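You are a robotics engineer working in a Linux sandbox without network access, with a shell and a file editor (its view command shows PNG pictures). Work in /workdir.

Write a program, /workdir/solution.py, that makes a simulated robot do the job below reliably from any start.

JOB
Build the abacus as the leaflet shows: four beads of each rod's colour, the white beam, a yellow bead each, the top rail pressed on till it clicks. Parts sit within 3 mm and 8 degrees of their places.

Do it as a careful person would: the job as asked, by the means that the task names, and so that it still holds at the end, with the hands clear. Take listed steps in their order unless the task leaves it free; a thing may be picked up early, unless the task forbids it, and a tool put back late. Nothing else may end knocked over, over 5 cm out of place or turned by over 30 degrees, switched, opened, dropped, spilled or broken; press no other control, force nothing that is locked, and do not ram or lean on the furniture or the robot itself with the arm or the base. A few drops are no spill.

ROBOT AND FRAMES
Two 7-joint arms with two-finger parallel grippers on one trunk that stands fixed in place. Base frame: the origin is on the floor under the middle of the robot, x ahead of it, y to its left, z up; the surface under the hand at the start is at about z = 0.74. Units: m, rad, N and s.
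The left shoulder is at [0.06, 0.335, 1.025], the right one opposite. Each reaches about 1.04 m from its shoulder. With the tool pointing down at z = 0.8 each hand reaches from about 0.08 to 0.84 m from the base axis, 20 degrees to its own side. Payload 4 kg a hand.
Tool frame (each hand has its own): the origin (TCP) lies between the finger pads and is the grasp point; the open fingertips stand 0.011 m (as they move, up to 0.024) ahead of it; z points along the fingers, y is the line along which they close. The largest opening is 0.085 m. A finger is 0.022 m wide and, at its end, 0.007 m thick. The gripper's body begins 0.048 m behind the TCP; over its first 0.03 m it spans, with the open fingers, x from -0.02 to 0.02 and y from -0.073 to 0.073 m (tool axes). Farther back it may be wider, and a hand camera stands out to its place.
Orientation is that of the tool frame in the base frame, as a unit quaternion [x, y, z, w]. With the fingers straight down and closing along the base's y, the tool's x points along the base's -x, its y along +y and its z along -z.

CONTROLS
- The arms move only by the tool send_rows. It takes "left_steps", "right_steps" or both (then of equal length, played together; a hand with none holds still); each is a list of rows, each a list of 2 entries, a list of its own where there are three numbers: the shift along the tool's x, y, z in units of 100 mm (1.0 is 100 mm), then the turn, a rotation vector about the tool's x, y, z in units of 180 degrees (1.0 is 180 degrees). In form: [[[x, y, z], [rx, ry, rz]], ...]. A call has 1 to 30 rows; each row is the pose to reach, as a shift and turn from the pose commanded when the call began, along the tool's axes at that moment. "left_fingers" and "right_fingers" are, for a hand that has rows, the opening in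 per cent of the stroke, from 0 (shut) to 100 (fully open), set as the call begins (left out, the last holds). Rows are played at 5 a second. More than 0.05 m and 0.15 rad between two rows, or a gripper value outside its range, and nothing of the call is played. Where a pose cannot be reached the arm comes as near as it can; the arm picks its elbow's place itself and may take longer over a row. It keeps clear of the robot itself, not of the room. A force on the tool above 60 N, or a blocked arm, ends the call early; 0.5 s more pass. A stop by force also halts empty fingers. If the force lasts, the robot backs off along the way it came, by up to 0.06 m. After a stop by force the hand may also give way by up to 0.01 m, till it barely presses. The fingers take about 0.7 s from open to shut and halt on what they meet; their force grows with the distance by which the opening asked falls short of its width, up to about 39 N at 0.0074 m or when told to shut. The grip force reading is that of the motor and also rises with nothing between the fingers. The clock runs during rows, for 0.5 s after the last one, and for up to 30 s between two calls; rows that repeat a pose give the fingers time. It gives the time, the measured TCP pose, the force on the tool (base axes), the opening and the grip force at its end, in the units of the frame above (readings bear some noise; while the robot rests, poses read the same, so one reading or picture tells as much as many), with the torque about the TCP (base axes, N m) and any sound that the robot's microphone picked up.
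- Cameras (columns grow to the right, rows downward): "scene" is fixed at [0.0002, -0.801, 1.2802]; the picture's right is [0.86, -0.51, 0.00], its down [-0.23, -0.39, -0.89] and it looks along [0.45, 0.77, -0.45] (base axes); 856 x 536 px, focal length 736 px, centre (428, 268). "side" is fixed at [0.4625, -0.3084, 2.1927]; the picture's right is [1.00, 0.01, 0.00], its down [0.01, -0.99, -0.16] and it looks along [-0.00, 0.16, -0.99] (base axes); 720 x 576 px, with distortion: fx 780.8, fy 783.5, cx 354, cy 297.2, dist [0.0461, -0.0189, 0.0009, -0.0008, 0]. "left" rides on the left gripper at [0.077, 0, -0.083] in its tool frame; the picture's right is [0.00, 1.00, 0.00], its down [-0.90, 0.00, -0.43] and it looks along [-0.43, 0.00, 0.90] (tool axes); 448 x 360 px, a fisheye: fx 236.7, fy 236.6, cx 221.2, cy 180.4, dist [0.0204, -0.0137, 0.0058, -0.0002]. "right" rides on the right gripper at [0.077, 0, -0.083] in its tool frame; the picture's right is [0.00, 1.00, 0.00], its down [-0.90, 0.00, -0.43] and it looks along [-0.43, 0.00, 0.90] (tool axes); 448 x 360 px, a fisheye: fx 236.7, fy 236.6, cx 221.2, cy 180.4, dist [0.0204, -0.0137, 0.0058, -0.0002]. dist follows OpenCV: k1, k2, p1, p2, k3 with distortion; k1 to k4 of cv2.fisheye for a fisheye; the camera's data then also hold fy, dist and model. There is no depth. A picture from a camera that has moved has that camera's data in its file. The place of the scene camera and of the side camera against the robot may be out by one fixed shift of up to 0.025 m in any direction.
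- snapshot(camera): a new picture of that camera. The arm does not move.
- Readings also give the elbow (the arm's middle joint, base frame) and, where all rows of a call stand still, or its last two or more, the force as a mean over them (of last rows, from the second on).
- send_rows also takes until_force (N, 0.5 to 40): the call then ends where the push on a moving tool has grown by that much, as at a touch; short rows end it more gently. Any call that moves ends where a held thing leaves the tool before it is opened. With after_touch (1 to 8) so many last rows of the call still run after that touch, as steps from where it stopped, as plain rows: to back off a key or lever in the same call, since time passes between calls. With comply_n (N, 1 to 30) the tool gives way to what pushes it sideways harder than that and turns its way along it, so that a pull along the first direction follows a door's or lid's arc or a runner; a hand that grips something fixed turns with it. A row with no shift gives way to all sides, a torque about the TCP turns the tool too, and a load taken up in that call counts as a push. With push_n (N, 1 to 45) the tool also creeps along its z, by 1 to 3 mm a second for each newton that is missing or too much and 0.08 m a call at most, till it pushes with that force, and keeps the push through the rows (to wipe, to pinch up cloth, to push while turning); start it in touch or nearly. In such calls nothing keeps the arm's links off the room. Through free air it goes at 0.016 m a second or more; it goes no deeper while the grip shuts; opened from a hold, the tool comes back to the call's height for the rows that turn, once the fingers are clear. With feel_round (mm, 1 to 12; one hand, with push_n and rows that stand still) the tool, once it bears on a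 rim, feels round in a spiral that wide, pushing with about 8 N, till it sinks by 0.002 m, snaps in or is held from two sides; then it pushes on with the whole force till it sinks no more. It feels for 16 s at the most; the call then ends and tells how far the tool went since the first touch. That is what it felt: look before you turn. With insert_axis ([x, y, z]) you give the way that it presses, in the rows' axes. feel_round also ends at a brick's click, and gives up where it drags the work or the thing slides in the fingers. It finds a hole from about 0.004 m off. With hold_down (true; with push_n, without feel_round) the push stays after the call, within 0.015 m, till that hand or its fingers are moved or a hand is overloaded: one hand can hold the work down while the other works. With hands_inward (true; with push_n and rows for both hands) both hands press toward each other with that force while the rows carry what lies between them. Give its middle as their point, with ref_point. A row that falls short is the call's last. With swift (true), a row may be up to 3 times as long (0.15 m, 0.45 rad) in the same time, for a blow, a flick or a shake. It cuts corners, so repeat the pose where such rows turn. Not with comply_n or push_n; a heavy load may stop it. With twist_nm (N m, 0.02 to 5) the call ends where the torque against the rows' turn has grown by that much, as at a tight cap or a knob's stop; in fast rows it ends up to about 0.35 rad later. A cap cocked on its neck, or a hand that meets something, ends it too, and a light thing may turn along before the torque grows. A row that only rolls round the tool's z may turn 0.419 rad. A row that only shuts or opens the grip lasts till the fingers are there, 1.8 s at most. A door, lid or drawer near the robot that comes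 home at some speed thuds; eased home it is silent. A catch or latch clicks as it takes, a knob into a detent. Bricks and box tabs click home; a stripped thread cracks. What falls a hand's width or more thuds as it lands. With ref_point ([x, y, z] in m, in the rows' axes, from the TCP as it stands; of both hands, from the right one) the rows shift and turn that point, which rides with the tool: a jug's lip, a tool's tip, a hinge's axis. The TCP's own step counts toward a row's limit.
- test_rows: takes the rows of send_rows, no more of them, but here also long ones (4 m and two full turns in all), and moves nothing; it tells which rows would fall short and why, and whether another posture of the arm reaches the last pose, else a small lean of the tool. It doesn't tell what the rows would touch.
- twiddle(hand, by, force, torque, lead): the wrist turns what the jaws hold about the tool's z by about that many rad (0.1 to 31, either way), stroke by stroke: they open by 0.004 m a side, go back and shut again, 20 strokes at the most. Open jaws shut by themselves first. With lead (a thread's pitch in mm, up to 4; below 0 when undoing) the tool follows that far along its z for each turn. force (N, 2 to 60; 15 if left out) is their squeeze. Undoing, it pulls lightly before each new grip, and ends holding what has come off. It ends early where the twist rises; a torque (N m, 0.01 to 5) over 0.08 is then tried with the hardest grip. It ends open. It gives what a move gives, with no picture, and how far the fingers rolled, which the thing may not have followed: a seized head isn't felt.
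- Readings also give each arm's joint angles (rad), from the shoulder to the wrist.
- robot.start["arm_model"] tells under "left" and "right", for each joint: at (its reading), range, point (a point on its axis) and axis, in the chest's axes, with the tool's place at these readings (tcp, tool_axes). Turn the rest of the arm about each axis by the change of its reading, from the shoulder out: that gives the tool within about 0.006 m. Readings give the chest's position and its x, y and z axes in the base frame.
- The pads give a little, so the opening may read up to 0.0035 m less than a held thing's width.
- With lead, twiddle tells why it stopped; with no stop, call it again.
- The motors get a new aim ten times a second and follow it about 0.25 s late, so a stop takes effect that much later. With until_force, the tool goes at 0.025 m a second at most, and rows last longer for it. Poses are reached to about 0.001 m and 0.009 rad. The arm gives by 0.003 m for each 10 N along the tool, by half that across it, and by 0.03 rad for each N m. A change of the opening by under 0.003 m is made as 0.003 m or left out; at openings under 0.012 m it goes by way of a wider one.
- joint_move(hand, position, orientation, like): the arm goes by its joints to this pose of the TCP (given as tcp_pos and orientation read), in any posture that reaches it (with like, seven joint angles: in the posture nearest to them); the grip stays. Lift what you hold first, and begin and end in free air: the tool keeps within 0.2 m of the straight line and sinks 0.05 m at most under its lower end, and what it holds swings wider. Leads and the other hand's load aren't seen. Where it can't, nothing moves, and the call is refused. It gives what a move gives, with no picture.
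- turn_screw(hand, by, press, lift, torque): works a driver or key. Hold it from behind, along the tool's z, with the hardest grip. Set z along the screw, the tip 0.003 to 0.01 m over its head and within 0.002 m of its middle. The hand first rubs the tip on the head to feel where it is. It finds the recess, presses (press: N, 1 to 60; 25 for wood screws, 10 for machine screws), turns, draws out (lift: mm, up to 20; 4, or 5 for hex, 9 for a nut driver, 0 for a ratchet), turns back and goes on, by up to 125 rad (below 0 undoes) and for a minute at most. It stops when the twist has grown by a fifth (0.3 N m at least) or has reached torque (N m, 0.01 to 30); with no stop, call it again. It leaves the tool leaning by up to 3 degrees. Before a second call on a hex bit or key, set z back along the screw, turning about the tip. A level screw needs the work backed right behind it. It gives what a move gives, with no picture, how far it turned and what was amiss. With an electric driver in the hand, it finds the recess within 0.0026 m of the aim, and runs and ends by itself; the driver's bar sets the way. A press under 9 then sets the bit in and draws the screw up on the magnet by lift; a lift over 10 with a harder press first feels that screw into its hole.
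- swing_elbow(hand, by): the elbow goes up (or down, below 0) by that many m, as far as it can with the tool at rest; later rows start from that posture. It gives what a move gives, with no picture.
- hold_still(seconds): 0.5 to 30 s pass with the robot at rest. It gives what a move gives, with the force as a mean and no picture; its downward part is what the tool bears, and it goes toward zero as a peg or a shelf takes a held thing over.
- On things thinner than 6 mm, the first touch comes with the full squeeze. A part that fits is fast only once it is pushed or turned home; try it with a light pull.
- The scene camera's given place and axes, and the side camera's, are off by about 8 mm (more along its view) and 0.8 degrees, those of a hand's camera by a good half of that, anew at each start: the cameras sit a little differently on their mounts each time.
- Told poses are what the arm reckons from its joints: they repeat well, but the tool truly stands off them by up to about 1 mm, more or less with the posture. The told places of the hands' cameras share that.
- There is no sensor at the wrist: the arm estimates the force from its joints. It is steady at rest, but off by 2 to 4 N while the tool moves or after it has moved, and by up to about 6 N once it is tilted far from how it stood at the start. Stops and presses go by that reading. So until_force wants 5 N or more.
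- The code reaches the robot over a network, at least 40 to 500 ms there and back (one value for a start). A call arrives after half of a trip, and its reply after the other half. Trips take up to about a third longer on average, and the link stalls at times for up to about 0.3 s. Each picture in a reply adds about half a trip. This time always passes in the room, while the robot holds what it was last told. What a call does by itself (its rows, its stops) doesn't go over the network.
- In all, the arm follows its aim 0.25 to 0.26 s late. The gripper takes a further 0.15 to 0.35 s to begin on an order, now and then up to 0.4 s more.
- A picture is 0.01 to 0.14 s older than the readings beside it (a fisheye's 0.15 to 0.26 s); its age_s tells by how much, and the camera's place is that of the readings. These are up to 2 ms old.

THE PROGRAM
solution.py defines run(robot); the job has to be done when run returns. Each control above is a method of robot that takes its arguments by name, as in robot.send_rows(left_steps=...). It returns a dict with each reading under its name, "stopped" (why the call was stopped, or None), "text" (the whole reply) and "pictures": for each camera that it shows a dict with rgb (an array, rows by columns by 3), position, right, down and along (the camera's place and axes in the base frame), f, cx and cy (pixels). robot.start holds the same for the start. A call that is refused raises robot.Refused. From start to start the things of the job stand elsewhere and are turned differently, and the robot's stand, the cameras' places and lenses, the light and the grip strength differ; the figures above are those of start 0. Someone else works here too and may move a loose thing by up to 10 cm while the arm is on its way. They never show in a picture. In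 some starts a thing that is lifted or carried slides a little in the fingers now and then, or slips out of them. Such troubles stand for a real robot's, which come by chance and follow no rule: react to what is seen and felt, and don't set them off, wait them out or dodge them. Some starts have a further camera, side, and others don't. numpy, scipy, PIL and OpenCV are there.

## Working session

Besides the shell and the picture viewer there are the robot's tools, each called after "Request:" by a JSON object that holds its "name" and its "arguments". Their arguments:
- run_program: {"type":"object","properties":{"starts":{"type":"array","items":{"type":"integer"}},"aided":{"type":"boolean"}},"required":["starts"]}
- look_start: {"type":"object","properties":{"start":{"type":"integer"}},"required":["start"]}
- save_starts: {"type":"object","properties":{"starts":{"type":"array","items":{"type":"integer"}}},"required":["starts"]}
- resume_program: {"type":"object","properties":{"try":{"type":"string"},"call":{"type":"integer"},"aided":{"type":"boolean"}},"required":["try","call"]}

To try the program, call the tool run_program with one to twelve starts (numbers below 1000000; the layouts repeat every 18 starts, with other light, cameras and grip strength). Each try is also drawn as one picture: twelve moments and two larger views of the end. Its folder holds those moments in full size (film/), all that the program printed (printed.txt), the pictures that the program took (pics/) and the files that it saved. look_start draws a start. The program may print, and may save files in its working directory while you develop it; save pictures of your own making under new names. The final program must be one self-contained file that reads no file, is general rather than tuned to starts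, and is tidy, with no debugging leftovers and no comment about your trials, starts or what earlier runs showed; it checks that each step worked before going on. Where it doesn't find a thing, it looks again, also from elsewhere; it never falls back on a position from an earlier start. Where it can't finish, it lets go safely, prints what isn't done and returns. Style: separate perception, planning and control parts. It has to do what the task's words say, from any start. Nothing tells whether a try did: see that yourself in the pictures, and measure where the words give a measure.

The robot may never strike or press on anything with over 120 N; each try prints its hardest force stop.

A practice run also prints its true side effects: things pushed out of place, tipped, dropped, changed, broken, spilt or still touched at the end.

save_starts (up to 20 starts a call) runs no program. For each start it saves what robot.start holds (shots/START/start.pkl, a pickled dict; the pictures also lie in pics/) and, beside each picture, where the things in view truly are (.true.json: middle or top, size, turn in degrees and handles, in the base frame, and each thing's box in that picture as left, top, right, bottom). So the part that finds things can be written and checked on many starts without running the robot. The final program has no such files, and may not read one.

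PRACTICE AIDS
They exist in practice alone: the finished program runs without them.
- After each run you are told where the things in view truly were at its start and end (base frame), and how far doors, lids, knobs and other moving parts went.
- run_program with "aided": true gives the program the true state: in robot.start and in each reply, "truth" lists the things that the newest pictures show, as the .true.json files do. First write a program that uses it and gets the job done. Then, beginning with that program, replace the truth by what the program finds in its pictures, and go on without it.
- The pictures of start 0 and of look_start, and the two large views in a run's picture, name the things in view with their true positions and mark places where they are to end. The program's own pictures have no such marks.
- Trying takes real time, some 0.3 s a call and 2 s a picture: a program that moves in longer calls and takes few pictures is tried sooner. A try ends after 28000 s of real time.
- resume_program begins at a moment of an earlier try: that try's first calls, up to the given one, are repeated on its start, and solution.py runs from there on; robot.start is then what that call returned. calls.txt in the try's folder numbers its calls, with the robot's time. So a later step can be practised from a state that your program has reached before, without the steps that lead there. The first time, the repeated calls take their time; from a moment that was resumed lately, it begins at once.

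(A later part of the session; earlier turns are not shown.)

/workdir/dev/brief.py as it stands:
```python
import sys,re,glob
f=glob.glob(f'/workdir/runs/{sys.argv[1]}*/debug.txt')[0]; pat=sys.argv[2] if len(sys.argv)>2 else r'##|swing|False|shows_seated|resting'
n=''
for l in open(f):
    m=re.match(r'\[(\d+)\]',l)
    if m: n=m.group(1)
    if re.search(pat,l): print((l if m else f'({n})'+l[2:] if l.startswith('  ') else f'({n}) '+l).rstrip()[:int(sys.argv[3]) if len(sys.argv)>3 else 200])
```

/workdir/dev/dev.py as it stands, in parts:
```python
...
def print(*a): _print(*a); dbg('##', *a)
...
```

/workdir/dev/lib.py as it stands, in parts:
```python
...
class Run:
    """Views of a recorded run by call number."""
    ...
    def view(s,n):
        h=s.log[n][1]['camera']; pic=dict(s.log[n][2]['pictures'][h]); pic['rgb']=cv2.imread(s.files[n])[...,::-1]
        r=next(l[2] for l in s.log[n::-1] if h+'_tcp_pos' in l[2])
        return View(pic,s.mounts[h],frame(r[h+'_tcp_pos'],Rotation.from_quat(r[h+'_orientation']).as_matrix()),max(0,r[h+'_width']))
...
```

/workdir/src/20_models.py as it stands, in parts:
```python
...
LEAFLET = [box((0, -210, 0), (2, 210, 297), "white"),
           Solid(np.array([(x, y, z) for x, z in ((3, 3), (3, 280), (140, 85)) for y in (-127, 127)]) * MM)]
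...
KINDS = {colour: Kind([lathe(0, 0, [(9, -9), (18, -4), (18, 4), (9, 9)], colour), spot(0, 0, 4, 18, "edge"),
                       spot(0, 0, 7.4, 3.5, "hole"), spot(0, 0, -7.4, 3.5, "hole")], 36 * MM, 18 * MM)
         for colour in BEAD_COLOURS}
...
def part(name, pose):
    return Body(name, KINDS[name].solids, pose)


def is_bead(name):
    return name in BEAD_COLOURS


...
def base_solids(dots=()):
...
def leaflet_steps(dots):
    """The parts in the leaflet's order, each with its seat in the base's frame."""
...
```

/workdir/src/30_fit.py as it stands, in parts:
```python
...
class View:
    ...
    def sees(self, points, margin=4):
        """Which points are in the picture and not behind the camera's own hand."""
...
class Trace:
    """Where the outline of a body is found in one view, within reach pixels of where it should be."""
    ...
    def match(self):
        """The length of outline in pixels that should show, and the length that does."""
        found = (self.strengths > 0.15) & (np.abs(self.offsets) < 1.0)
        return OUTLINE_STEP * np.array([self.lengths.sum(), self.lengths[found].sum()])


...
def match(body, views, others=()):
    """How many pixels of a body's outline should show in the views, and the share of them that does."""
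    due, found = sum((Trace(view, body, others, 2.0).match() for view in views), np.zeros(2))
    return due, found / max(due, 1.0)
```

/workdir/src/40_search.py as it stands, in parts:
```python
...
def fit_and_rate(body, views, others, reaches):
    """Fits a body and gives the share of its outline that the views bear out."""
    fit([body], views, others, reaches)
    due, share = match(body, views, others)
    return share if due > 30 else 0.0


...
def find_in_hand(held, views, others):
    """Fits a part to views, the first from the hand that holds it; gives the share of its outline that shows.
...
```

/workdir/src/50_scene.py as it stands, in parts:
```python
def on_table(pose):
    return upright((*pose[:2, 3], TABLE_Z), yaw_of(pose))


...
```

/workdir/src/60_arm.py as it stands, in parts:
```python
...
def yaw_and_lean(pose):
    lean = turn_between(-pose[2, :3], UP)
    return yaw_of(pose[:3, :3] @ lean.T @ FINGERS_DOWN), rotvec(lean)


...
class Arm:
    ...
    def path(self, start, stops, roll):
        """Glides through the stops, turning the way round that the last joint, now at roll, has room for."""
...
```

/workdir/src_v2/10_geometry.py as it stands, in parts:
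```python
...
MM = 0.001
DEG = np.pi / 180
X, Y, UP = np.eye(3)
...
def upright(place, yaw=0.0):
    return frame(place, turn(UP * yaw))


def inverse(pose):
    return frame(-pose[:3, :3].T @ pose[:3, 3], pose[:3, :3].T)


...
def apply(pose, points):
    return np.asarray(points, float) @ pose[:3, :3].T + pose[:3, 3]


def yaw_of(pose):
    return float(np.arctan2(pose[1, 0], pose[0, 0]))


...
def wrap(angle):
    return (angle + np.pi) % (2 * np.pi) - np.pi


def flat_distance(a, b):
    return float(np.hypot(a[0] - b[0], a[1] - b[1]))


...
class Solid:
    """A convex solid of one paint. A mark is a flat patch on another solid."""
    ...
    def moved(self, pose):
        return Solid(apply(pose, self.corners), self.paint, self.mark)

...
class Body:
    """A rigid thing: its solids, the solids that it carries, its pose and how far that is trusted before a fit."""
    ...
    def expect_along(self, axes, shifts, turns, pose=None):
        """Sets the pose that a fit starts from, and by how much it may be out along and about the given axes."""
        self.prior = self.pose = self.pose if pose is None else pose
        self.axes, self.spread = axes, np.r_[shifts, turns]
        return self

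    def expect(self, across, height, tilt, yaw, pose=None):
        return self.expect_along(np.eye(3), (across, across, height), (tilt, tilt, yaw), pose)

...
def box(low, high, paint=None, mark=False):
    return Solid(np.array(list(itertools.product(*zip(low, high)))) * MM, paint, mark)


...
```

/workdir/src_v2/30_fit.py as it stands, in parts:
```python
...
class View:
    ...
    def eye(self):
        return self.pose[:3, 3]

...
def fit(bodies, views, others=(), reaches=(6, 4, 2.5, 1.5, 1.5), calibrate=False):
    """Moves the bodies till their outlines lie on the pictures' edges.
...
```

View /workdir/dev/a.png

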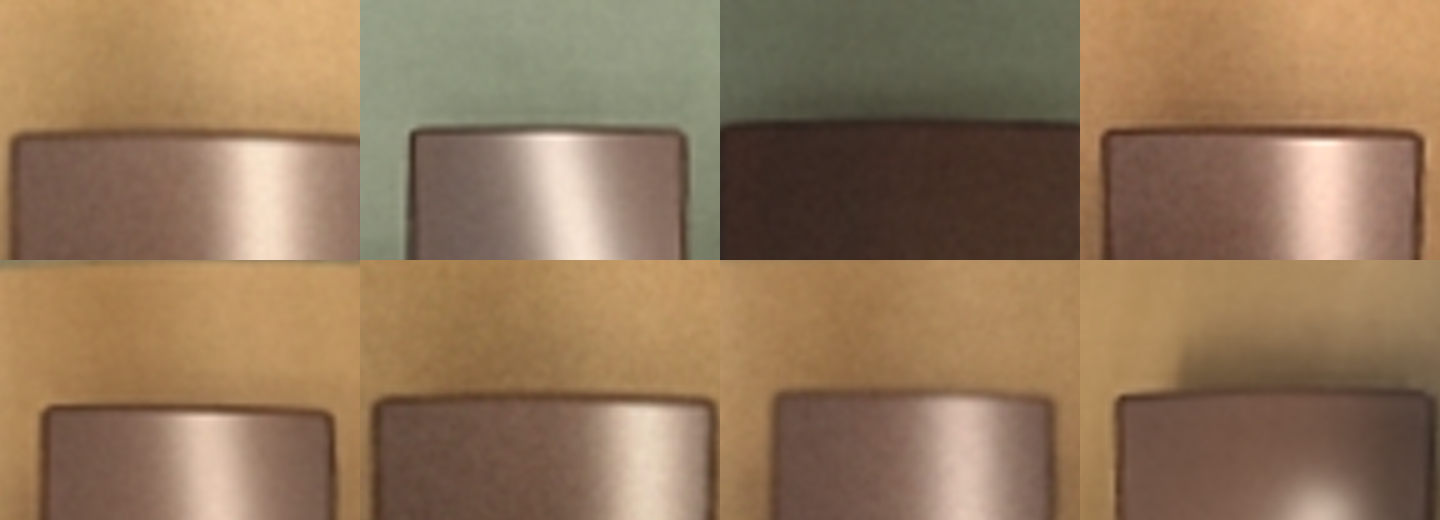

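```bash
cd /workdir && cat > dev/t45.py <<'E'
exec(open('/workdir/dev/lib.py').read())
data=pickle.load(open('/workdir/dev/raildata.pkl','rb'))
def bevelled(half,b,paint):
    half=np.array(half,float)
    return Solid(np.array([s*(half-b*(1-e)) for s in np.array(list(itertools.product((-1,1),repeat=3))) for e in np.eye(3)])*MM,paint) if b else box(-half,half,paint)
def test(solids,verbose=False):
    rows=[]
    for run,pose,h0,views,_,_ in data:
        out=[]
        for v,re in zip(views[:3],((3,2,1.5),(4,2.5,1.5,1.5),(7,4,2.5,1.5,1.5))):
            b=Body('rail',solids,pose); b.expect(3*MM,0.02*MM,0.01*DEG,2*DEG); fit([b],[v],(),re); out.append(b.pose)
        tool=views[2].hand.pose
        way=pose[:3,0]*np.sign(pose[:3,0]@tool[:3,0])
        held=Body('rail',solids,views[3].hand.pose@h0); 
        held.expect_along(views[3].hand.pose[:3,:3],np.array([4,1,3])*MM,(0.1*DEG,2*DEG,0.1*DEG)); fit([held],[views[3]],(),(5,3,2,1.5,1.5))
        back=tool@inverse(views[3].hand.pose)@held.pose
        lean=yaw_and_lean(tool)[1][1]/DEG
        pit=np.arcsin(back[2,0]*np.sign(back[:3,0]@way))/DEG
        row=[lean]+[(p[:3,3]-out[0][:3,3])@way/MM for p in out[1:]+[back]]+[(back[2,3]-pose[2,3])/MM,pit,match(held,[views[3]])[1]]
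        rows.append(row)
        if verbose: print('   ',run,np.round(row,2))
    rows=np.array(rows); return rows
for half,b in (((100.8,12.8,8.8),0),((101,13,9),0),((101,13,9),0.6),((101,13,9),1.0),((101,13,9),1.5),((101,12.9,9),1.0)):
    rows=test([bevelled(half,b,'wood')],b==0 and half[0]<101)
    print(half,b,'mean',rows.mean(0)[1:],'sd',rows.std(0)[1:],'lean12',rows[rows[:,0]>6].mean(0)[1:])
E
python dev/t45.py
```

```text
    014_start10 [-0.09 -0.78 -1.24 -1.86 -1.07 -0.04  0.93]
    014_start5 [12.15 -1.48 -1.44 -1.76 -0.44  0.79  0.92]
    014_start6 [-0.16 -0.12 -0.42 -0.29 -0.09 -0.3   0.68]
    014_start8 [ 0.   -0.48 -0.53 -1.05 -1.82  0.87  0.91]
    016_start11 [11.86  0.31 -1.47 -2.12 -0.18  0.44  0.95]
    016_start12 [-0.08 -0.8  -1.24 -0.83  0.89  0.09  0.71]
    016_start13 [12.1  -0.65 -0.94 -1.65  0.37  0.43  0.95]
    016_start14 [ 0.17 -0.02 -0.4  -0.55 -0.26  0.15  0.74]
    016_start16 [-4.06 -0.37 -0.78 -0.94 -0.7  -2.97  0.85]
    016_start17 [-0.01 -0.17 -0.21  0.37 -1.08 -0.87  0.74]
    016_start9 [-11.94  -0.66  -0.08  -0.3   -0.73   0.07   0.92]
(100.8, 12.8, 8.8) 0 mean [-0.48 -0.8  -1.   -0.46 -0.12  0.84] sd [0.46 0.48 0.75 0.71 1.01 0.1 ] lean12 [-0.61 -1.29 -1.85 -0.08  0.56  0.94]
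(101, 13, 9) 0 mean [-0.62 -1.01 -0.89 -1.98 -0.22  0.84] sd [0.66 0.59 0.71 0.7  1.02 0.09] lean12 [-0.8  -1.71 -1.64 -1.83  0.53  0.94]
(101, 13, 9) 0.6 mean [-0.51 -0.8  -0.8  -1.44 -0.18  0.84] sd [0.46 0.49 0.67 0.69 1.02 0.1 ] lean12 [-0.67 -1.3  -1.44 -1.26  0.53  0.94]
(101, 13, 9) 1.0 mean [-0.46 -0.65 -0.72 -1.07 -0.13  0.84] sd [0.36 0.43 0.66 0.69 1.02 0.09] lean12 [-0.71 -1.05 -1.35 -0.9   0.59  0.94]
(101, 13, 9) 1.5 mean [-0.2  -0.42 -0.61 -0.6  -0.1   0.84] sd [0.49 0.37 0.63 0.69 1.01 0.09] lean12 [-0.57 -0.71 -1.21 -0.41  0.6   0.94]
(101, 12.9, 9) 1.0 mean [-0.46 -0.64 -0.87 -0.4  -0.08  0.85] sd [0.36 0.43 0.72 0.7  1.02 0.1 ] lean12 [-0.72 -1.04 -1.64 -0.09  0.6   0.93]
```

```bash
cd /workdir && cat > dev/t46.py <<'E'
exec(open('/workdir/dev/t45.py').read().split('for half,b in')[0])
new=[]
for item in data:
    run,pose=item[:2]; r=Run(run); b=part('rail',pose); hand=[h for h in('left','right')]
    good=[]
    for n in r.snaps:
        if n in r.states and r.states[n]['built']>=16: break
        pic=r.log[n][2]['pictures']; pic=pic[list(pic)[0]]
        if flat_distance(pic['position'],pose[:3,3])>0.3 or r.log[n][1]['camera']!='right': continue
        v=r.view(n); ends=apply(pose,np.array([[0.101,0,0.009],[-0.101,0,0.009]]))
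        if v.sees(ends,10).all():
            due,share=match(b,[v])
            if share>0.4: good.append(v)
        if len(good)>=10: break
    res=[]
    for L in (100.0,100.5,101.0):
        bb=Body('rail',[bevelled((L,13,9),1.5,'wood')],pose); bb.expect(3*MM,0.02*MM,0.01*DEG,2*DEG); fit([bb],good,(),(3,2,1.5,1.5))
        offs=[]
        for v in good:
            t=Trace(v,bb,(),1.5); end=(np.abs(t.points[:,0])>0.098)&(np.abs(t.points[:,1])<0.009)&(t.strengths>0.15)
            offs+=list(t.offsets[end]*np.linalg.norm(v.eye-pose[:3,3])/v.focal[0]/MM)
        res.append(np.mean(offs) if offs else np.nan)
    tool=item[3][2].hand.pose; way=pose[:3,0]*np.sign(pose[:3,0]@tool[:3,0])
    hi=Body('rail',bb.solids,pose); hi.expect(3*MM,0.02*MM,0.01*DEG,2*DEG); fit([hi],[item[3][0]],(),(3,2,1.5))
    ends=apply(pose,np.array([[0.101,0,0.009],[-0.101,0,0.009]]))
    print(run,len(good),'end offsets mm',np.round(res,2),'high - multi',round((hi.place-bb.place)@way/MM,2),item[3][0].sees(ends),item[3][1].sees(ends))
E
python dev/t46.py 2>&1 | grep -v Warn
```

```text
014_start10 6 end offsets mm [ 0.64  0.31 -0.06] high - multi 0.47 [ True  True] [ True  True]
014_start5 10 end offsets mm [0.64 0.4  0.01] high - multi 1.14 [ True  True] [ True  True]
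014_start6 0 end offsets mm [nan nan nan] high - multi -0.15 [ True  True] [ True  True]
014_start8 10 end offsets mm [0.69 0.57 0.28] high - multi 0.02 [ True  True] [ True  True]
016_start11 10 end offsets mm [0.5  0.54 0.07] high - multi 0.72 [ True  True] [ True  True]
016_start12 4 end offsets mm [0.31 0.61 0.25] high - multi 0.19 [ True  True] [ True  True]
016_start13 10 end offsets mm [0.83 0.57 0.12] high - multi -0.02 [ True  True] [ True  True]
016_start14 4 end offsets mm [0.44 0.45 0.18] high - multi -0.07 [ True  True] [ True  True]
016_start16 10 end offsets mm [0.66 0.7  0.24] high - multi 0.82 [ True  True] [ True  True]
016_start17 10 end offsets mm [0.79 0.86 0.44] high - multi 0.97 [ True  True] [ True  True]
016_start9 6 end offsets mm [0.75 0.58 0.15] high - multi -0.79 [ True  True] [ True  True]
```

```bash
cd /workdir && cat > dev/t47.py <<'E'
exec(open('/workdir/dev/lib.py').read())
def bevelled(low,high,b,paint):
    low,high=np.array(low,float),np.array(high,float); half=(high-low)/2; mid=(high+low)/2
    return Solid(np.array([mid+s*(half-b*(1-e)) for s in np.array(list(itertools.product((-1,1),repeat=3))) for e in np.eye(3)])*MM,paint)
if not os.path.exists('dev/basedata.pkl'):
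  out=[]
  for d in sorted(glob.glob('/workdir/runs/01[46]_start*')):
    r=Run(os.path.basename(d)); ks=sorted(r.states); items=[]
    for a,b in zip(ks,ks[1:]):
        h=r.log[a][1]['camera']; name=r.states[a]['holds'][h][0]
        nxt=r.log[a+1:a+3]
        if h=='right' and name and any(l[1].get('until_force')==7 for l in nxt):
            pic=dict(r.log[a][2]['pictures'][h]); v=r.view(a)
            items.append((a,name,r.states[b]['holds'][h][1],r.states[a]['base'],r.states[a]['built'],r.states[a]['leaflet'],r.states[a]['dots']))
    if any(i[1]=='rail' for i in items): out.append((os.path.basename(d),items))
  pickle.dump(out,open('dev/basedata.pkl','wb'))
DATA=[]
for run,items in pickle.load(open('dev/basedata.pkl','rb')):
    r=Run(run); keep=[i for i in items if is_bead(i[1])][-5:]+[i for i in items if i[1]=='beam']+[i for i in items if i[1]=='rail'][:1]
    vs=[]
    for i in keep:
        v=r.view(i[0]); vs.append((v,)+i)
    DATA.append((run,vs))
def test(make,verbose=True):
    R={'beam':[],'rail':[]}
    for run,vs in DATA:
        est=[]
        for v,a,name,hold,pose,built,leaf,dots in vs:
            cargo=[s.moved(st.seat) for st in leaflet_steps(dots)[:built] for s in KINDS[st.name].solids if not s.mark]
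            solids,cargo=make(dots,cargo,name,built)
            b=Body('base',solids,pose,cargo); b.expect(2*MM,0.3*MM,0.1*DEG,0.5*DEG,on_table(pose))
            sh=fit_and_rate(b,[v],[part(name,v.hand.pose@hold),Body('l',LEAFLET,leaf)],(3,2,1.5))
            est.append((name,b.pose,v,sh))
        ref=[p for n,p,_,_ in est if is_bead(n)]
        if not ref: continue
        mid=upright(np.mean([p[:3,3] for p in ref],0),np.mean([yaw_of(p) for p in ref])); line=''
        for n,p,v,sh in est:
            if not is_bead(n):
                e=apply(inverse(mid),apply(p,UP*0.165))/MM; sy=np.sign(apply(inverse(mid),v.eye)[1]); sx=np.sign(v.hand.pose[:3,0]@mid[:3,0])
                row=[e[0]*sx,e[1]*sy,wrap(yaw_of(p)-yaw_of(mid))/DEG*sx*sy,sh]; R[n].append(row); line+=f' {n} {np.round(row,2)}'
        if verbose: print('  ',run,len(ref),'sd',np.round(np.std([p[:2,3]/MM for p in ref],0),2),round(np.std([yaw_of(p) for p in ref])/DEG,2),line)
    for n in R: print(n,'mean',np.mean(R[n],0),'sd',np.std(R[n],0))
if __name__=='__main__':
    test(lambda dots,cargo,name,built:(base_solids(dots),cargo))
    print('cargo as features'); test(lambda dots,cargo,name,built:(base_solids(dots)+cargo[12:],cargo[:12]) if name=='rail' else (base_solids(dots),cargo))
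    print('no plate'); test(lambda dots,cargo,name,built:(base_solids(dots)[1:],cargo+base_solids()[:1]) if not is_bead(name) else (base_solids(dots),cargo))
    print('no plate, cargo'); test(lambda dots,cargo,name,built:(base_solids(dots)[1:]+cargo[12:],cargo[:12]+base_solids()[:1]) if not is_bead(name) else (base_solids(dots),cargo))
E
python dev/t47.py 2>&1 | grep -v Warn
```

```text
   014_start10 5 sd [0.16 0.19] 0.03  beam [ 0.11 -0.2   0.06  0.82] rail [ 0.13 -0.27  0.11  0.73]
   014_start5 5 sd [0.09 0.41] 0.03  beam [0.18 0.31 0.   0.88] rail [ 0.36  0.47 -0.08  0.94]
   014_start6 5 sd [0.1  0.23] 0.04  beam [-0.03  0.07 -0.03  0.81] rail [ 0.2  -0.12 -0.15  0.74]
   014_start8 5 sd [0.14 0.1 ] 0.02  beam [ 0.74 -0.45  0.05  0.86] rail [0.24 0.11 0.06 0.85]
   016_start11 5 sd [0.25 0.2 ] 0.05  beam [-0.18 -0.14  0.15  0.89] rail [-0.16 -0.24  0.2   0.87]
   016_start12 5 sd [0.15 0.15] 0.03  beam [-0.42  0.29  0.14  0.94] rail [-0.36  0.15  0.07  0.93]
   016_start13 3 sd [0.08 0.22] 0.18  beam [-0.55 -0.77 -0.2   0.74] rail [-0.    1.68 -0.26  0.66]
   016_start14 5 sd [0.29 0.31] 0.04  beam [-0.2   0.11  0.01  0.84] rail [-0.13 -0.32  0.1   0.81]
   016_start16 5 sd [0.42 0.3 ] 0.02  beam [-0.36 -0.32  0.06  0.86] rail [-0.22 -0.13  0.08  0.87]
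   016_start17 5 sd [0.12 0.27] 0.07  beam [0.07 0.47 0.06 0.79] rail [ 0.28 -0.08  0.16  0.7 ]
   016_start9 5 sd [0.28 0.22] 0.05  beam [-0.03  0.21 -0.04  0.93] rail [ 0.35 -0.29 -0.13  0.83]
beam mean [-0.06 -0.04  0.02  0.85] sd [0.34 0.36 0.09 0.06]
rail mean [0.06 0.09 0.01 0.81] sd [0.24 0.55 0.14 0.09]
cargo as features
   014_start10 5 sd [0.16 0.19] 0.03  beam [ 0.11 -0.2   0.06  0.82] rail [ 0.26 -0.11  0.2   0.74]
   014_start5 5 sd [0.09 0.41] 0.03  beam [0.18 0.31 0.   0.88] rail [ 0.55  0.15 -0.06  0.82]
   014_start6 5 sd [0.1  0.23] 0.04  beam [-0.03  0.07 -0.03  0.81] rail [ 0.18 -0.1   0.02  0.77]
   014_start8 5 sd [0.14 0.1 ] 0.02  beam [ 0.74 -0.45  0.05  0.86] rail [ 0.15  0.26 -0.    0.81]
   016_start11 5 sd [0.25 0.2 ] 0.05  beam [-0.18 -0.14  0.15  0.89] rail [-0.02 -0.22  0.12  0.83]
   016_start12 5 sd [0.15 0.15] 0.03  beam [-0.42  0.29  0.14  0.94] rail [-0.21 -0.03  0.13  0.85]
   016_start13 3 sd [0.08 0.22] 0.18  beam [-0.55 -0.77 -0.2   0.74] rail [ 0.2   1.07 -0.18  0.75]
   016_start14 5 sd [0.29 0.31] 0.04  beam [-0.2   0.11  0.01  0.84] rail [-0.04 -0.11  0.05  0.8 ]
   016_start16 5 sd [0.42 0.3 ] 0.02  beam [-0.36 -0.32  0.06  0.86] rail [-0.09 -0.39  0.07  0.75]
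   016_start17 5 sd [0.12 0.27] 0.07  beam [0.07 0.47 0.06 0.79] rail [ 0.36 -0.    0.29  0.72]
   016_start9 5 sd [0.28 0.22] 0.05  beam [-0.03  0.21 -0.04  0.93] rail [ 0.22 -0.53 -0.03  0.78]
beam mean [-0.06 -0.04  0.02  0.85] sd [0.34 0.36 0.09 0.06]
rail mean [0.14 0.   0.06 0.78] sd [0.21 0.4  0.12 0.04]
no plate
   014_start10 5 sd [0.16 0.19] 0.03  beam [ 0.08 -0.28  0.01  0.92] rail [ 0.07 -0.34  0.06  0.89]
   014_start5 5 sd [0.09 0.41] 0.03  beam [0.12 0.25 0.06 0.82] rail [ 0.28  0.64 -0.06  0.88]
   014_start6 5 sd [0.1  0.23] 0.04  beam [-0.04  0.05 -0.    0.88] rail [ 0.17 -0.2  -0.09  0.88]
   014_start8 5 sd [0.14 0.1 ] 0.02  beam [ 0.74 -0.42  0.13  0.85] rail [0.18 0.04 0.15 0.88]
   016_start11 5 sd [0.25 0.2 ] 0.05  beam [-0.19 -0.09  0.17  0.93] rail [-0.19 -0.22  0.24  0.95]
   016_start12 5 sd [0.15 0.15] 0.03  beam [-0.46  0.26  0.19  0.93] rail [-0.45  0.1   0.12  0.87]
   016_start13 3 sd [0.08 0.22] 0.18  beam [-0.57 -0.72 -0.17  0.88] rail [-0.01  1.16 -0.11  0.82]
   016_start14 5 sd [0.29 0.31] 0.04  beam [-0.22  0.09  0.02  0.93] rail [-0.14 -0.24  0.09  0.95]
   016_start16 5 sd [0.42 0.3 ] 0.02  beam [-0.42 -0.4   0.07  0.87] rail [-0.3  -0.28  0.03  0.81]
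   016_start17 5 sd [0.12 0.27] 0.07  beam [0.03 0.39 0.1  0.88] rail [ 0.21 -0.14  0.21  0.85]
   016_start9 5 sd [0.28 0.22] 0.05  beam [-0.06  0.1   0.05  0.89] rail [ 0.34 -0.32 -0.18  0.83]
beam mean [-0.09 -0.07  0.06  0.89] sd [0.34 0.33 0.09 0.04]
rail mean [0.02 0.02 0.04 0.87] sd [0.24 0.45 0.13 0.04]
no plate, cargo
   014_start10 5 sd [0.16 0.19] 0.03  beam [ 0.08 -0.28  0.01  0.92] rail [ 0.24 -0.16  0.17  0.8 ]
   014_start5 5 sd [0.09 0.41] 0.03  beam [0.12 0.25 0.06 0.82] rail [ 0.54  0.12 -0.06  0.78]
   014_start6 5 sd [0.1  0.23] 0.04  beam [-0.04  0.05 -0.    0.88] rail [ 0.16 -0.14  0.06  0.82]
   014_start8 5 sd [0.14 0.1 ] 0.02  beam [ 0.74 -0.42  0.13  0.85] rail [ 0.13  0.23 -0.    0.8 ]
   016_start11 5 sd [0.25 0.2 ] 0.05  beam [-0.19 -0.09  0.17  0.93] rail [-0.02 -0.22  0.14  0.84]
   016_start12 5 sd [0.15 0.15] 0.03  beam [-0.46  0.26  0.19  0.93] rail [-0.24 -0.1   0.19  0.8 ]
   016_start13 3 sd [0.08 0.22] 0.18  beam [-0.57 -0.72 -0.17  0.88] rail [ 0.18  1.03 -0.15  0.82]
   016_start14 5 sd [0.29 0.31] 0.04  beam [-0.22  0.09  0.02  0.93] rail [-0.05 -0.1   0.05  0.84]
   016_start16 5 sd [0.42 0.3 ] 0.02  beam [-0.42 -0.4   0.07  0.87] rail [-0.14 -0.49  0.07  0.71]
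   016_start17 5 sd [0.12 0.27] 0.07  beam [0.03 0.39 0.1  0.88] rail [ 0.32 -0.06  0.31  0.77]
   016_start9 5 sd [0.28 0.22] 0.05  beam [-0.06  0.1   0.05  0.89] rail [ 0.2  -0.58 -0.07  0.77]
beam mean [-0.09 -0.07  0.06  0.89] sd [0.34 0.33 0.09 0.04]
rail mean [ 0.12 -0.04  0.07  0.8 ] sd [0.21 0.4  0.13 0.03]
```

```bash
cd /workdir && cat > dev/t48.py <<'E'
exec(open('/workdir/dev/t45.py').read().split('def test')[0])
OFF=dict(zip([d[0] for d in data],[0.47,1.14,-0.15,0.02,0.72,0.19,-0.02,-0.07,0.82,0.97,-0.79]))
def prism(L,W,H,b): return Solid(np.array([(e*x,s*W,f*z) for x,z in ((L,H-b),(L-b,H)) for e,s,f in itertools.product((-1,1),repeat=3)])*MM,'wood')
def marks(L,W,H): return [box((-L,-W,z),(L,W,z+0.02),'edge',mark=True) for z in (H,-H-0.02)]
TRUE={}
for run,pose,h0,views,_,_ in data:
    hi=Body('rail',[bevelled((101,13,9),1.5,'wood')],pose); hi.expect(3*MM,0.02*MM,0.01*DEG,2*DEG); fit([hi],[views[0]],(),(3,2,1.5))
    tool=views[2].hand.pose; way=pose[:3,0]*np.sign(pose[:3,0]@tool[:3,0]); TRUE[run]=hi.place-way*OFF[run]*MM
def test(solids):
    rows=[]
    for run,pose,h0,views,_,_ in data:
        tool=views[2].hand.pose; way=pose[:3,0]*np.sign(pose[:3,0]@tool[:3,0])
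        b=Body('rail',solids,pose); b.expect(3*MM,0.02*MM,0.01*DEG,2*DEG); fit([b],[views[2]],(),(7,4,2.5,1.5))
        held=Body('rail',solids,views[3].hand.pose@h0); sh=find_in_hand(held,[views[3]],[])
        back=tool@inverse(views[3].hand.pose)@held.pose
        rows.append([yaw_and_lean(tool)[1][1]/DEG,(b.place-TRUE[run])@way/MM,(back[:3,3]-TRUE[run])@way/MM,(back[2,3]-pose[2,3])/MM,np.arcsin(back[2,0]*np.sign(back[:3,0]@way))/DEG,sh])
    return np.array(rows)
for label,solids in (('old',KINDS['rail'].solids),('prism1.5',[prism(101,12.8,8.8,1.5)]+marks(99.5,12.8,8.8)),('prism1.5 nomarks',[prism(101,12.8,8.8,1.5)]),
      ('prism2',[prism(101,12.8,8.8,2)]+marks(99,12.8,8.8)),('prism1.5 W12.7',[prism(101,12.7,8.8,1.5)]+marks(99.5,12.7,8.8)),('bev',[bevelled((101,13,9),1.5,'wood')]),('bev2',[bevelled((101,13,9),2,'wood')])):
    rows=test(solids); print(label,'mean',rows.mean(0)[1:],'sd',rows.std(0)[1:],'\n     x:',rows[:,2])
E
python dev/t48.py 2>&1 | grep -v Warn
```

```text
old mean [-0.2  -0.42 -0.54 -0.05  0.89] sd [0.47 0.76 0.66 1.17 0.05] 
     x: [-1.09 -0.38 -0.2  -0.63 -1.15 -0.19 -1.47 -0.34  0.06  1.54 -0.78]
prism1.5 mean [-0.08 -0.31 -0.55 -0.01  0.86] sd [0.46 0.77 0.64 1.14 0.05] 
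     x: [-1.02 -0.04 -0.06 -0.7  -0.86 -0.11 -1.14 -0.32  0.04  1.71 -0.97]
prism1.5 nomarks mean [-0.11 -0.32 -0.65  0.06  0.86] sd [0.46 0.73 0.87 0.86 0.09] 
     x: [-0.99 -0.01 -0.09 -0.7  -0.8  -0.15 -1.12 -0.35  0.1   1.59 -0.97]
prism2 mean [ 0.09 -0.14 -0.48 -0.14  0.84] sd [0.53 0.9  0.8  1.12 0.06] 
     x: [-0.89  0.36  0.04 -0.68 -0.5  -0.08 -0.99 -0.27  0.05  2.34 -0.97]
prism1.5 W12.7 mean [-0.08 -0.44  0.17 -0.05  0.85] sd [0.46 0.79 0.75 1.19 0.05] 
     x: [-1.13 -0.18 -0.19 -0.74 -1.15 -0.22 -1.44 -0.43 -0.06  1.61 -0.96]
bev mean [-0.12 -0.3  -0.83  0.11  0.86] sd [0.45 0.74 0.81 0.83 0.09] 
     x: [-1.01  0.14 -0.13 -0.65 -0.77 -0.16 -1.13 -0.34  0.14  1.61 -0.95]
bev2 mean [-0.04 -0.3  -0.3   0.08  0.84] sd [0.46 0.72 0.81 0.77 0.09] 
     x: [-1.02  0.03 -0.13 -0.69 -0.7  -0.17 -1.07 -0.33  0.12  1.58 -0.95]
```

```bash
cd /workdir && cat > solution.py <<'E'
import numpy as np
from scipy.spatial.transform import Rotation
def run(robot):
    r=robot.start
    R=Rotation.from_quat(r['right_orientation']).as_matrix()
    print(r['right_tcp_pos'])
    r=robot.send_rows(right_steps=[[[0,0,0],[0,0,0]]]*4,push_n=9,feel_round=3,insert_axis=(-R[2,:]).tolist())
    print(r['text'])
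    robot.snapshot(camera='right')
E
(timeout 3000 python dev/t40.py '016' full > dev/t40.out 2>&1 &) ; python dev/brief.py 016_start16 '.' 220 | grep -n -B14 -A12 'does not show where' | cut -c1-230
```

```text
594-(324)  holes_show 0.0s -1 0.20
595-(324)  review 0.4s n=3 rail [ 711.7 -215.2  756.3] yaw -83.6 tilt 4.1
596-(324)  choose_grip 0.1s right cost 0.10 open 0.039 rail [ 711.7 -215.2  756.3] yaw -83.6 tilt 4.1 yaw/lean [-84.   0.  -4.   0.] hold [-10.   -0.   16.6] [-0. -0.]
597-[325] send_rows right 9 {'until_force': 9, 'right_fingers': 45.88235294117648} t 743.8 [0.7102, -0.2047, 0.7724] q [0.2, 1.12, -0.06, 0.87, 0.13, 1.16, 1.4] ey -0.2601 w 0.0396 F [0.9, 0.6, 1.1] []
598-[326] snap right
599-(326)  still_there 0.1s True [ 712.1 -215.7  756.3] yaw -83.7 tilt 4.1 [1024.71    0.87]
600-[327] send_rows right 2 {'right_fingers': 0.0} t 745.6 [0.7105, -0.2044, 0.7717] q [0.2, 1.12, -0.06, 0.87, 0.13, 1.16, 1.4] ey -0.2601 w 0.0259 F [0.8, -1.1, 0.1] []
601-[328] send_rows right 6 {} t 747.5 [0.7098, -0.2041, 0.8323] q [0.2, 1.05, -0.07, 0.83, 0.13, 1.28, 1.41] ey -0.2629 w 0.0259 F [0.2, 0.2, -1.8] []
602-[329] send_rows right 15 {} t 751.2 [0.5007, -0.0053, 0.9546] q [0.71, 0.64, 0.14, 1.26, -0.09, 1.26, -0.03] ey -0.1711 w 0.0259 F [1.4, -1.7, -1.6] []
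603-[330] snap right
604-(330)  holes_show 0.0s 1 0.07
605-(330)  holes_show 0.0s -1 0.20
606-(330)  find_in_hand 1.0s 0.90 [-10.1  -0.7  17.1] axis [-0.6  0. ] [491.6  -9.9 937.5] yaw -149.4 tilt 0.4
607-(330)  check_base 0.1s False [543.5 -96.3 740. ] yaw 30.6 tilt 0.0 [350.05   0.24]
608:(330) ## The base does not show where it was: looking for it.
609-[331] send_rows right 8 {} t 754.8 [0.4081, -0.162, 0.9558] q [0.58, 0.28, 0.17, 1.84, -0.06, 1.02, 0.07] ey -0.2712 w 0.0259 F [0.8, -0.7, -1.6] []
610-[332] snap right
611-[333] send_rows right 15 {} t 758.7 [0.575, -0.16, 0.9569] q [0.61, 0.65, 0.54, 1.29, -0.33, 1.29, -1.19] ey -0.187 w 0.0259 F [0.2, -1.4, -1.1] []
612-[334] snap right
613-[335] send_rows right 14 {} t 762.5 [0.606, -0.0658, 0.9568] q [0.52, 0.78, 0.17, 0.98, -0.12, 1.39, 0.07] ey -0.1872 w 0.0259 F [1.5, -1.2, -1.2] []
614-[336] snap right
615-[337] send_rows right 14 {} t 766.2 [0.5128, -0.0335, 0.9568] q [0.46, 0.63, -0.2, 1.28, 0.12, 1.24, 1.35] ey -0.225 w 0.0259 F [2.2, -1.8, -1.7] []
616-[338] snap right
617-[339] send_rows right 18 {} t 776.0 [0.4207, -0.3304, 1.0011] q [0.23, 0.18, 0.27, 1.82, -0.05, 1.15, 0.06] ey -0.3179 w 0.0259 F [0.8, -0.3, -0.3] []
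618-[340] snap right
619-[341] send_rows right 8 {} t 778.5 [0.6006, -0.3297, 0.9961] q [0.21, 0.35, 0.29, 1.69, -0.17, 0.74, 0.15] ey -0.305 w 0.0259 F [1.6, -0.6, -2.9] []
620-[342] snap right
```

Request:
{"name": "resume_program", "arguments": {"try": "runs/016_start13", "call": 324}}

```text
start 13: the program ran to its end; ended at 736 s after 2 calls; force stops 0; side effects: abacus rail is still touched; picture: runs/017_start13/film.png
truly, at the start (base frame, m): abacus base middle [0.652, 0.079, 0.824], turned 69.0 degrees; red bead middle [0.602, 0.322, 0.757], turned 71.0 degrees; red bead middle [0.627, 0.391, 0.757], turned -21.0 degrees; red bead middle [0.741, 0.337, 0.757], turned -169.0 degrees; red bead middle [0.585, -0.122, 0.757], turned -90.0 degrees; yellow bead middle [0.622, 0.458, 0.757], turned -179.0 degrees; blue bead middle [0.745, 0.417, 0.757], turned -149.0 degrees; blue bead middle [0.736, 0.23, 0.757], turned -161.0 degrees; blue bead middle [0.365, 0.348, 0.749], turned -15.0 degrees; blue bead middle [0.344, -0.173, 0.749], turned 158.0 degrees; yellow bead middle [0.499, 0.254, 0.757], turned 10.0 degrees; green bead middle [0.582, -0.195, 0.757], turned -90.0 degrees; green bead middle [0.419, 0.264, 0.749], turned 129.0 degrees; green bead middle [0.584, -0.281, 0.757], turned -90.0 degrees; green bead middle [0.46, -0.118, 0.753], turned 41.0 degrees; yellow bead middle [0.487, -0.294, 0.757], turned 158.0 degrees
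truly, at the end (base frame, m): abacus base middle [0.653, 0.079, 0.824], turned 69.0 degrees; red bead middle [0.637, 0.036, 0.775], turned 45.0 degrees; red bead middle [0.637, 0.037, 0.811], turned -57.0 degrees; red bead middle [0.637, 0.036, 0.793], turned 164.0 degrees; red bead middle [0.637, 0.037, 0.829], turned -22.0 degrees; yellow bead middle [0.653, 0.079, 0.875], turned 144.0 degrees; blue bead middle [0.654, 0.079, 0.775], turned 118.0 degrees; blue bead middle [0.654, 0.079, 0.793], turned 179.0 degrees; blue bead middle [0.654, 0.079, 0.829], turned 68.0 degrees; blue bead middle [0.653, 0.079, 0.811], turned 169.0 degrees; yellow bead middle [0.637, 0.037, 0.875], turned -87.0 degrees; green bead middle [0.669, 0.121, 0.811], turned -17.0 degrees; green bead middle [0.67, 0.12, 0.775], turned 163.0 degrees; green bead middle [0.669, 0.12, 0.829], turned -17.0 degrees; green bead middle [0.67, 0.121, 0.793], turned 110.0 degrees; yellow bead middle [0.67, 0.121, 0.875], turned -73.0 degrees
[0.6545, 0.0867, 0.9317]
clock: 735.4
left_tcp_pos: [0.4199, 0.3599, 1.0596]
left_orientation: [1.0, -0.002, 0.0, 0.001]
left_force: [1.3, -1.7, 0.4]
left_mean force: [1.79, -0.9, -0.62]
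left_moment: [0.18, 0.17, 0.11]
left_width: 0.0464
left_grasp_force: 0.0
left_joint angles: [-0.15, 0.134, -0.072, 1.67, 0.007, 1.337, 0.082]
left_elbow: [0.1151, 0.3439, 1.4421]
right_tcp_pos: [0.6554, 0.0857, 0.9254]
right_orientation: [0.817, 0.566, 0.09, -0.062]
right_force: [4.4, -0.7, 8.6]
right_mean force: [0.95, -0.44, 8.33]
right_moment: [0.25, -0.07, -0.17]
right_width: 0.0259
right_grasp_force: 28.5
right_joint angles: [0.398, 1.08, -0.641, 0.593, 0.454, 1.37, 0.483]
right_elbow: [0.403, -0.1929, 1.226]
right joints allow a turn about the tool's z of: [3.84, -2.618]
the right tool went since the first touch: [0.0005, -0.0011, -0.0003]
chest position: [-0.0002, 0.0002, 1.0247]
chest axes: [[1.0, 0.0, 0.0], [0.0, 1.0, 0.0], [0.0, 0.0, 1.0]]
```

```bash
cd /workdir && python dev/brief.py 016_start16 'check_base|##' 120 | tail -22; cat dev/t40.out | cut -c1-250
```

```text
(255)  check_base 0.0s None [ 546.7 -101.   740. ] yaw 30.4 tilt 0.0 [86.64  0.24]
(257)  check_base 0.0s None [ 546.7 -101.   740. ] yaw 30.4 tilt 0.0 [0. 0.]
(263)  check_base 0.0s True [ 547.1 -101.1  740.3] yaw 30.3 tilt 0.0 [561.14   0.92]
(268)  check_base 0.1s True [ 546.4 -100.8  739.8] yaw 30.4 tilt 0.1 [518.96   0.87]
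(271)  check_base 0.0s True [ 546.4 -100.   740. ] yaw 30.6 tilt 0.0 [178.11   0.97]
(273)  check_base 0.0s None [ 546.4 -100.   740. ] yaw 30.6 tilt 0.0 [19.73  0.2 ]
(278) ## yellow bead on the blue rod: it slipped out of the left hand.
(290)  check_base 0.1s True [ 547.3 -100.7  740. ] yaw 30.6 tilt 0.0 [541.46   0.97]
(292)  check_base 0.1s True [ 546.9 -100.8  740. ] yaw 30.5 tilt 0.0 [256.8    0.91]
(298)  check_base 0.0s True [ 547.1 -100.6  740.2] yaw 30.4 tilt 0.0 [526.55   0.94]
(303)  check_base 0.1s True [ 546.7 -100.9  740. ] yaw 30.5 tilt 0.0 [346.08   0.79]
(306)  check_base 0.1s True [ 546.9 -100.   740. ] yaw 30.5 tilt 0.0 [319.85   0.92]
(308)  check_base 0.0s True [545.1 -97.  740. ] yaw 30.5 tilt 0.0 [181.69   0.73]
(314)  check_base 0.1s True [546.8 -99.5 740.1] yaw 30.4 tilt 0.0 [516.06   0.94]
(319)  check_base 0.1s True [546.2 -99.6 739.9] yaw 30.4 tilt 0.1 [333.96   0.92]
(322)  check_base 0.1s True [544.4 -98.9 740. ] yaw 30.8 tilt 0.0 [326.26   0.59]
(324)  check_base 0.0s True [543.5 -96.3 740. ] yaw 30.6 tilt 0.0 [299.43   0.58]
(330)  check_base 0.1s False [543.5 -96.3 740. ] yaw 30.6 tilt 0.0 [350.05   0.24]
(330) ## The base does not show where it was: looking for it.
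(352)  check_base 0.1s True [ 546.6 -100.9  740. ] yaw 30.5 tilt 0.0 [346.51   0.87]
(362)  check_base 0.1s True [ 546.8 -100.6  740. ] yaw 30.5 tilt 0.0 [264.32   0.87]
(363) ## The abacus is built.
016_start11 base [3.6 4.2] 0.86 leaflet ([0.838, 0.061, 0.748], 0.7, np.float64(0.89)) wall 0.67 beads 15 worst 1.7 bars [('beam', np.float64(1.0), 0), ('rail', np.float64(0.99), 0)] boards 2 60 s
016_start12 base [0.3 0.1] 0.83 leaflet ([0.774, -0.03, 0.746], -0.2, np.float64(1.0)) wall 0.57 beads 15 worst 1.3 bars [('beam', np.float64(1.0), 0), ('rail', np.float64(0.99), 0)] boards 2 76 s
016_start13 base [-0.4  1.6] 0.89 leaflet ([0.784, 0.063, 0.746], 0.4, np.float64(0.9)) wall 0.67 beads 15 worst 1.3 bars [('beam', np.float64(1.0), 0), ('rail', np.float64(0.98), 0)] boards 2 75 s
016_start14 base [0.6 1.8] 0.85 leaflet ([0.823, -0.028, 0.747], 0.2, np.float64(0.88)) wall 0.57 beads 15 worst 1.5 bars [('beam', np.float64(1.0), 0), ('rail', np.float64(0.86), 0)] boards 2 74 s
016_start15 base [0.8 2. ] 0.88 leaflet ([0.774, 0.071, 0.746], 0.1, np.float64(1.0)) wall 0.67 beads 15 worst 2.6 bars [('beam', np.float64(1.0), 0), ('rail', np.float64(0.94), 0)] boards 2 71 s
016_start16 base [ 1.  -0.2] 0.86 leaflet ([0.778, -0.088, 0.746], 0.7, np.float64(1.0)) wall 0.55 beads 15 worst 2.0 bars [('beam', np.float64(1.0), 0), ('rail', np.float64(0.71), 0)] boards 2 64 s
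016_start17 base [2.5 1.9] 0.83 leaflet ([0.783, 0.096, 0.748], -1.5, np.float64(0.99)) wall 0.62 beads 15 worst 2.7 bars [('beam', np.float64(1.0), 0), ('rail', np.float64(0.9), 0)] boards 2 78 s
016_start9 base [ 1.5 -0.5] 0.94 leaflet ([0.824, 0.019, 0.746], -0.1, np.float64(0.97)) wall 0.55 beads 15 worst 2.5 bars [('beam', np.float64(1.0), 0), ('rail', np.float64(0.99), 0)] boards 2 77 s
```

```bash
cd /workdir && for d in runs/01[46]_start*; do echo $(basename $d); grep -E "heard|push_n" $d/debug.txt | sed -E 's/ q \[[^]]*\]//; s/ey \S+//' | cut -c1-220; done; cat runs/016_start13/printed.txt | tail -5
```

```text
014_start10
[356] send_rows right 9 {'push_n': 15} t 793.8 [0.5265, 0.0601, 0.9391]  w 0.0 F [-2.0, -4.2, 14.5] ['heard: snap']
014_start5
[329] send_rows right 9 {'push_n': 15} t 717.8 [0.5951, 0.0022, 0.9383]  w 0.0 F [-4.8, -4.3, 16.0] ['heard: snap']
014_start6
[341] send_rows right 9 {'push_n': 15} t 752.5 [0.588, 0.0351, 0.9402]  w 0.0 F [-2.5, -1.8, 14.9] []
[342] send_rows right 9 {'push_n': 30} t 755.0 [0.5876, 0.0349, 0.9393]  w 0.0 F [-7.6, -6.2, 30.8] ['heard: snap']
014_start7
[234] send_rows right 18 {} t 576.5 [0.7667, -0.2727, 0.9626]  w 0.0077 F [2.0, -1.6, 0.0] ['heard: thud', 'stopped in row 7 (right hand): the held thing left the tool; the commanded pose is now the']
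014_start8
[315] send_rows right 9 {'push_n': 15} t 812.5 [0.5471, 0.0377, 0.9402]  w 0.0 F [-2.6, -2.7, 14.9] []
[316] send_rows right 9 {'push_n': 30} t 815.2 [0.5468, 0.0374, 0.9391]  w 0.0 F [-6.1, -5.4, 29.9] ['heard: snap']
014_start9
016_start11
[328] send_rows right 9 {'push_n': 15} t 835.5 [0.6257, 0.0405, 0.9395]  w 0.0 F [-4.8, -1.6, 15.4] ['heard: snap']
016_start12
[317] send_rows right 9 {'push_n': 15} t 765.1 [0.5285, -0.0777, 0.9389]  w 0.0 F [-3.8, -0.9, 14.7] ['heard: snap']
016_start13
[375] send_rows right 9 {'push_n': 15} t 802.5 [0.6476, 0.0778, 0.9415]  w 0.0 F [-2.6, -3.5, 14.9] []
[376] send_rows right 9 {'push_n': 30} t 804.9 [0.6471, 0.0776, 0.9403]  w 0.0 F [-7.2, -6.4, 30.2] ['heard: snap']
016_start14
[335] send_rows right 9 {'push_n': 15} t 736.3 [0.5947, -0.0257, 0.9397]  w 0.0 F [-4.1, -2.8, 14.5] []
[336] send_rows right 9 {'push_n': 30} t 738.6 [0.5941, -0.0258, 0.9388]  w 0.0 F [-7.3, -5.2, 29.3] ['heard: snap']
016_start15
016_start16
[278] send_rows left 17 {} t 645.2 [0.5892, 0.0492, 0.9546]  w 0.0 F [-1.4, -0.4, -0.3] ['heard: thud', 'stopped in row 12 (left hand): the held thing left the tool; the commanded pose is now the']
[359] send_rows right 9 {'push_n': 15} t 816.4 [0.5463, -0.1014, 0.9394]  w 0.0 F [-2.4, -3.3, 14.7] ['heard: snap']
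016_start17
[312] send_rows right 9 {'push_n': 15} t 688.5 [0.5852, 0.0262, 0.9388]  w 0.0 F [-2.4, -2.0, 15.1] ['heard: snap']
016_start9
[317] send_rows right 9 {'push_n': 15} t 696.2 [0.6387, 0.0252, 0.941]  w 0.0 F [-4.4, -1.9, 15.7] []
[318] send_rows right 9 {'push_n': 30} t 698.6 [0.6383, 0.0253, 0.94]  w 0.0 F [-10.1, -4.4, 30.4] ['heard: snap']
top rail: it met the tip of a rod.
top rail: it met the tip of a rod.
top rail: it met the tip of a rod.
top rail: it met the tip of a rod.
The abacus is built.
```

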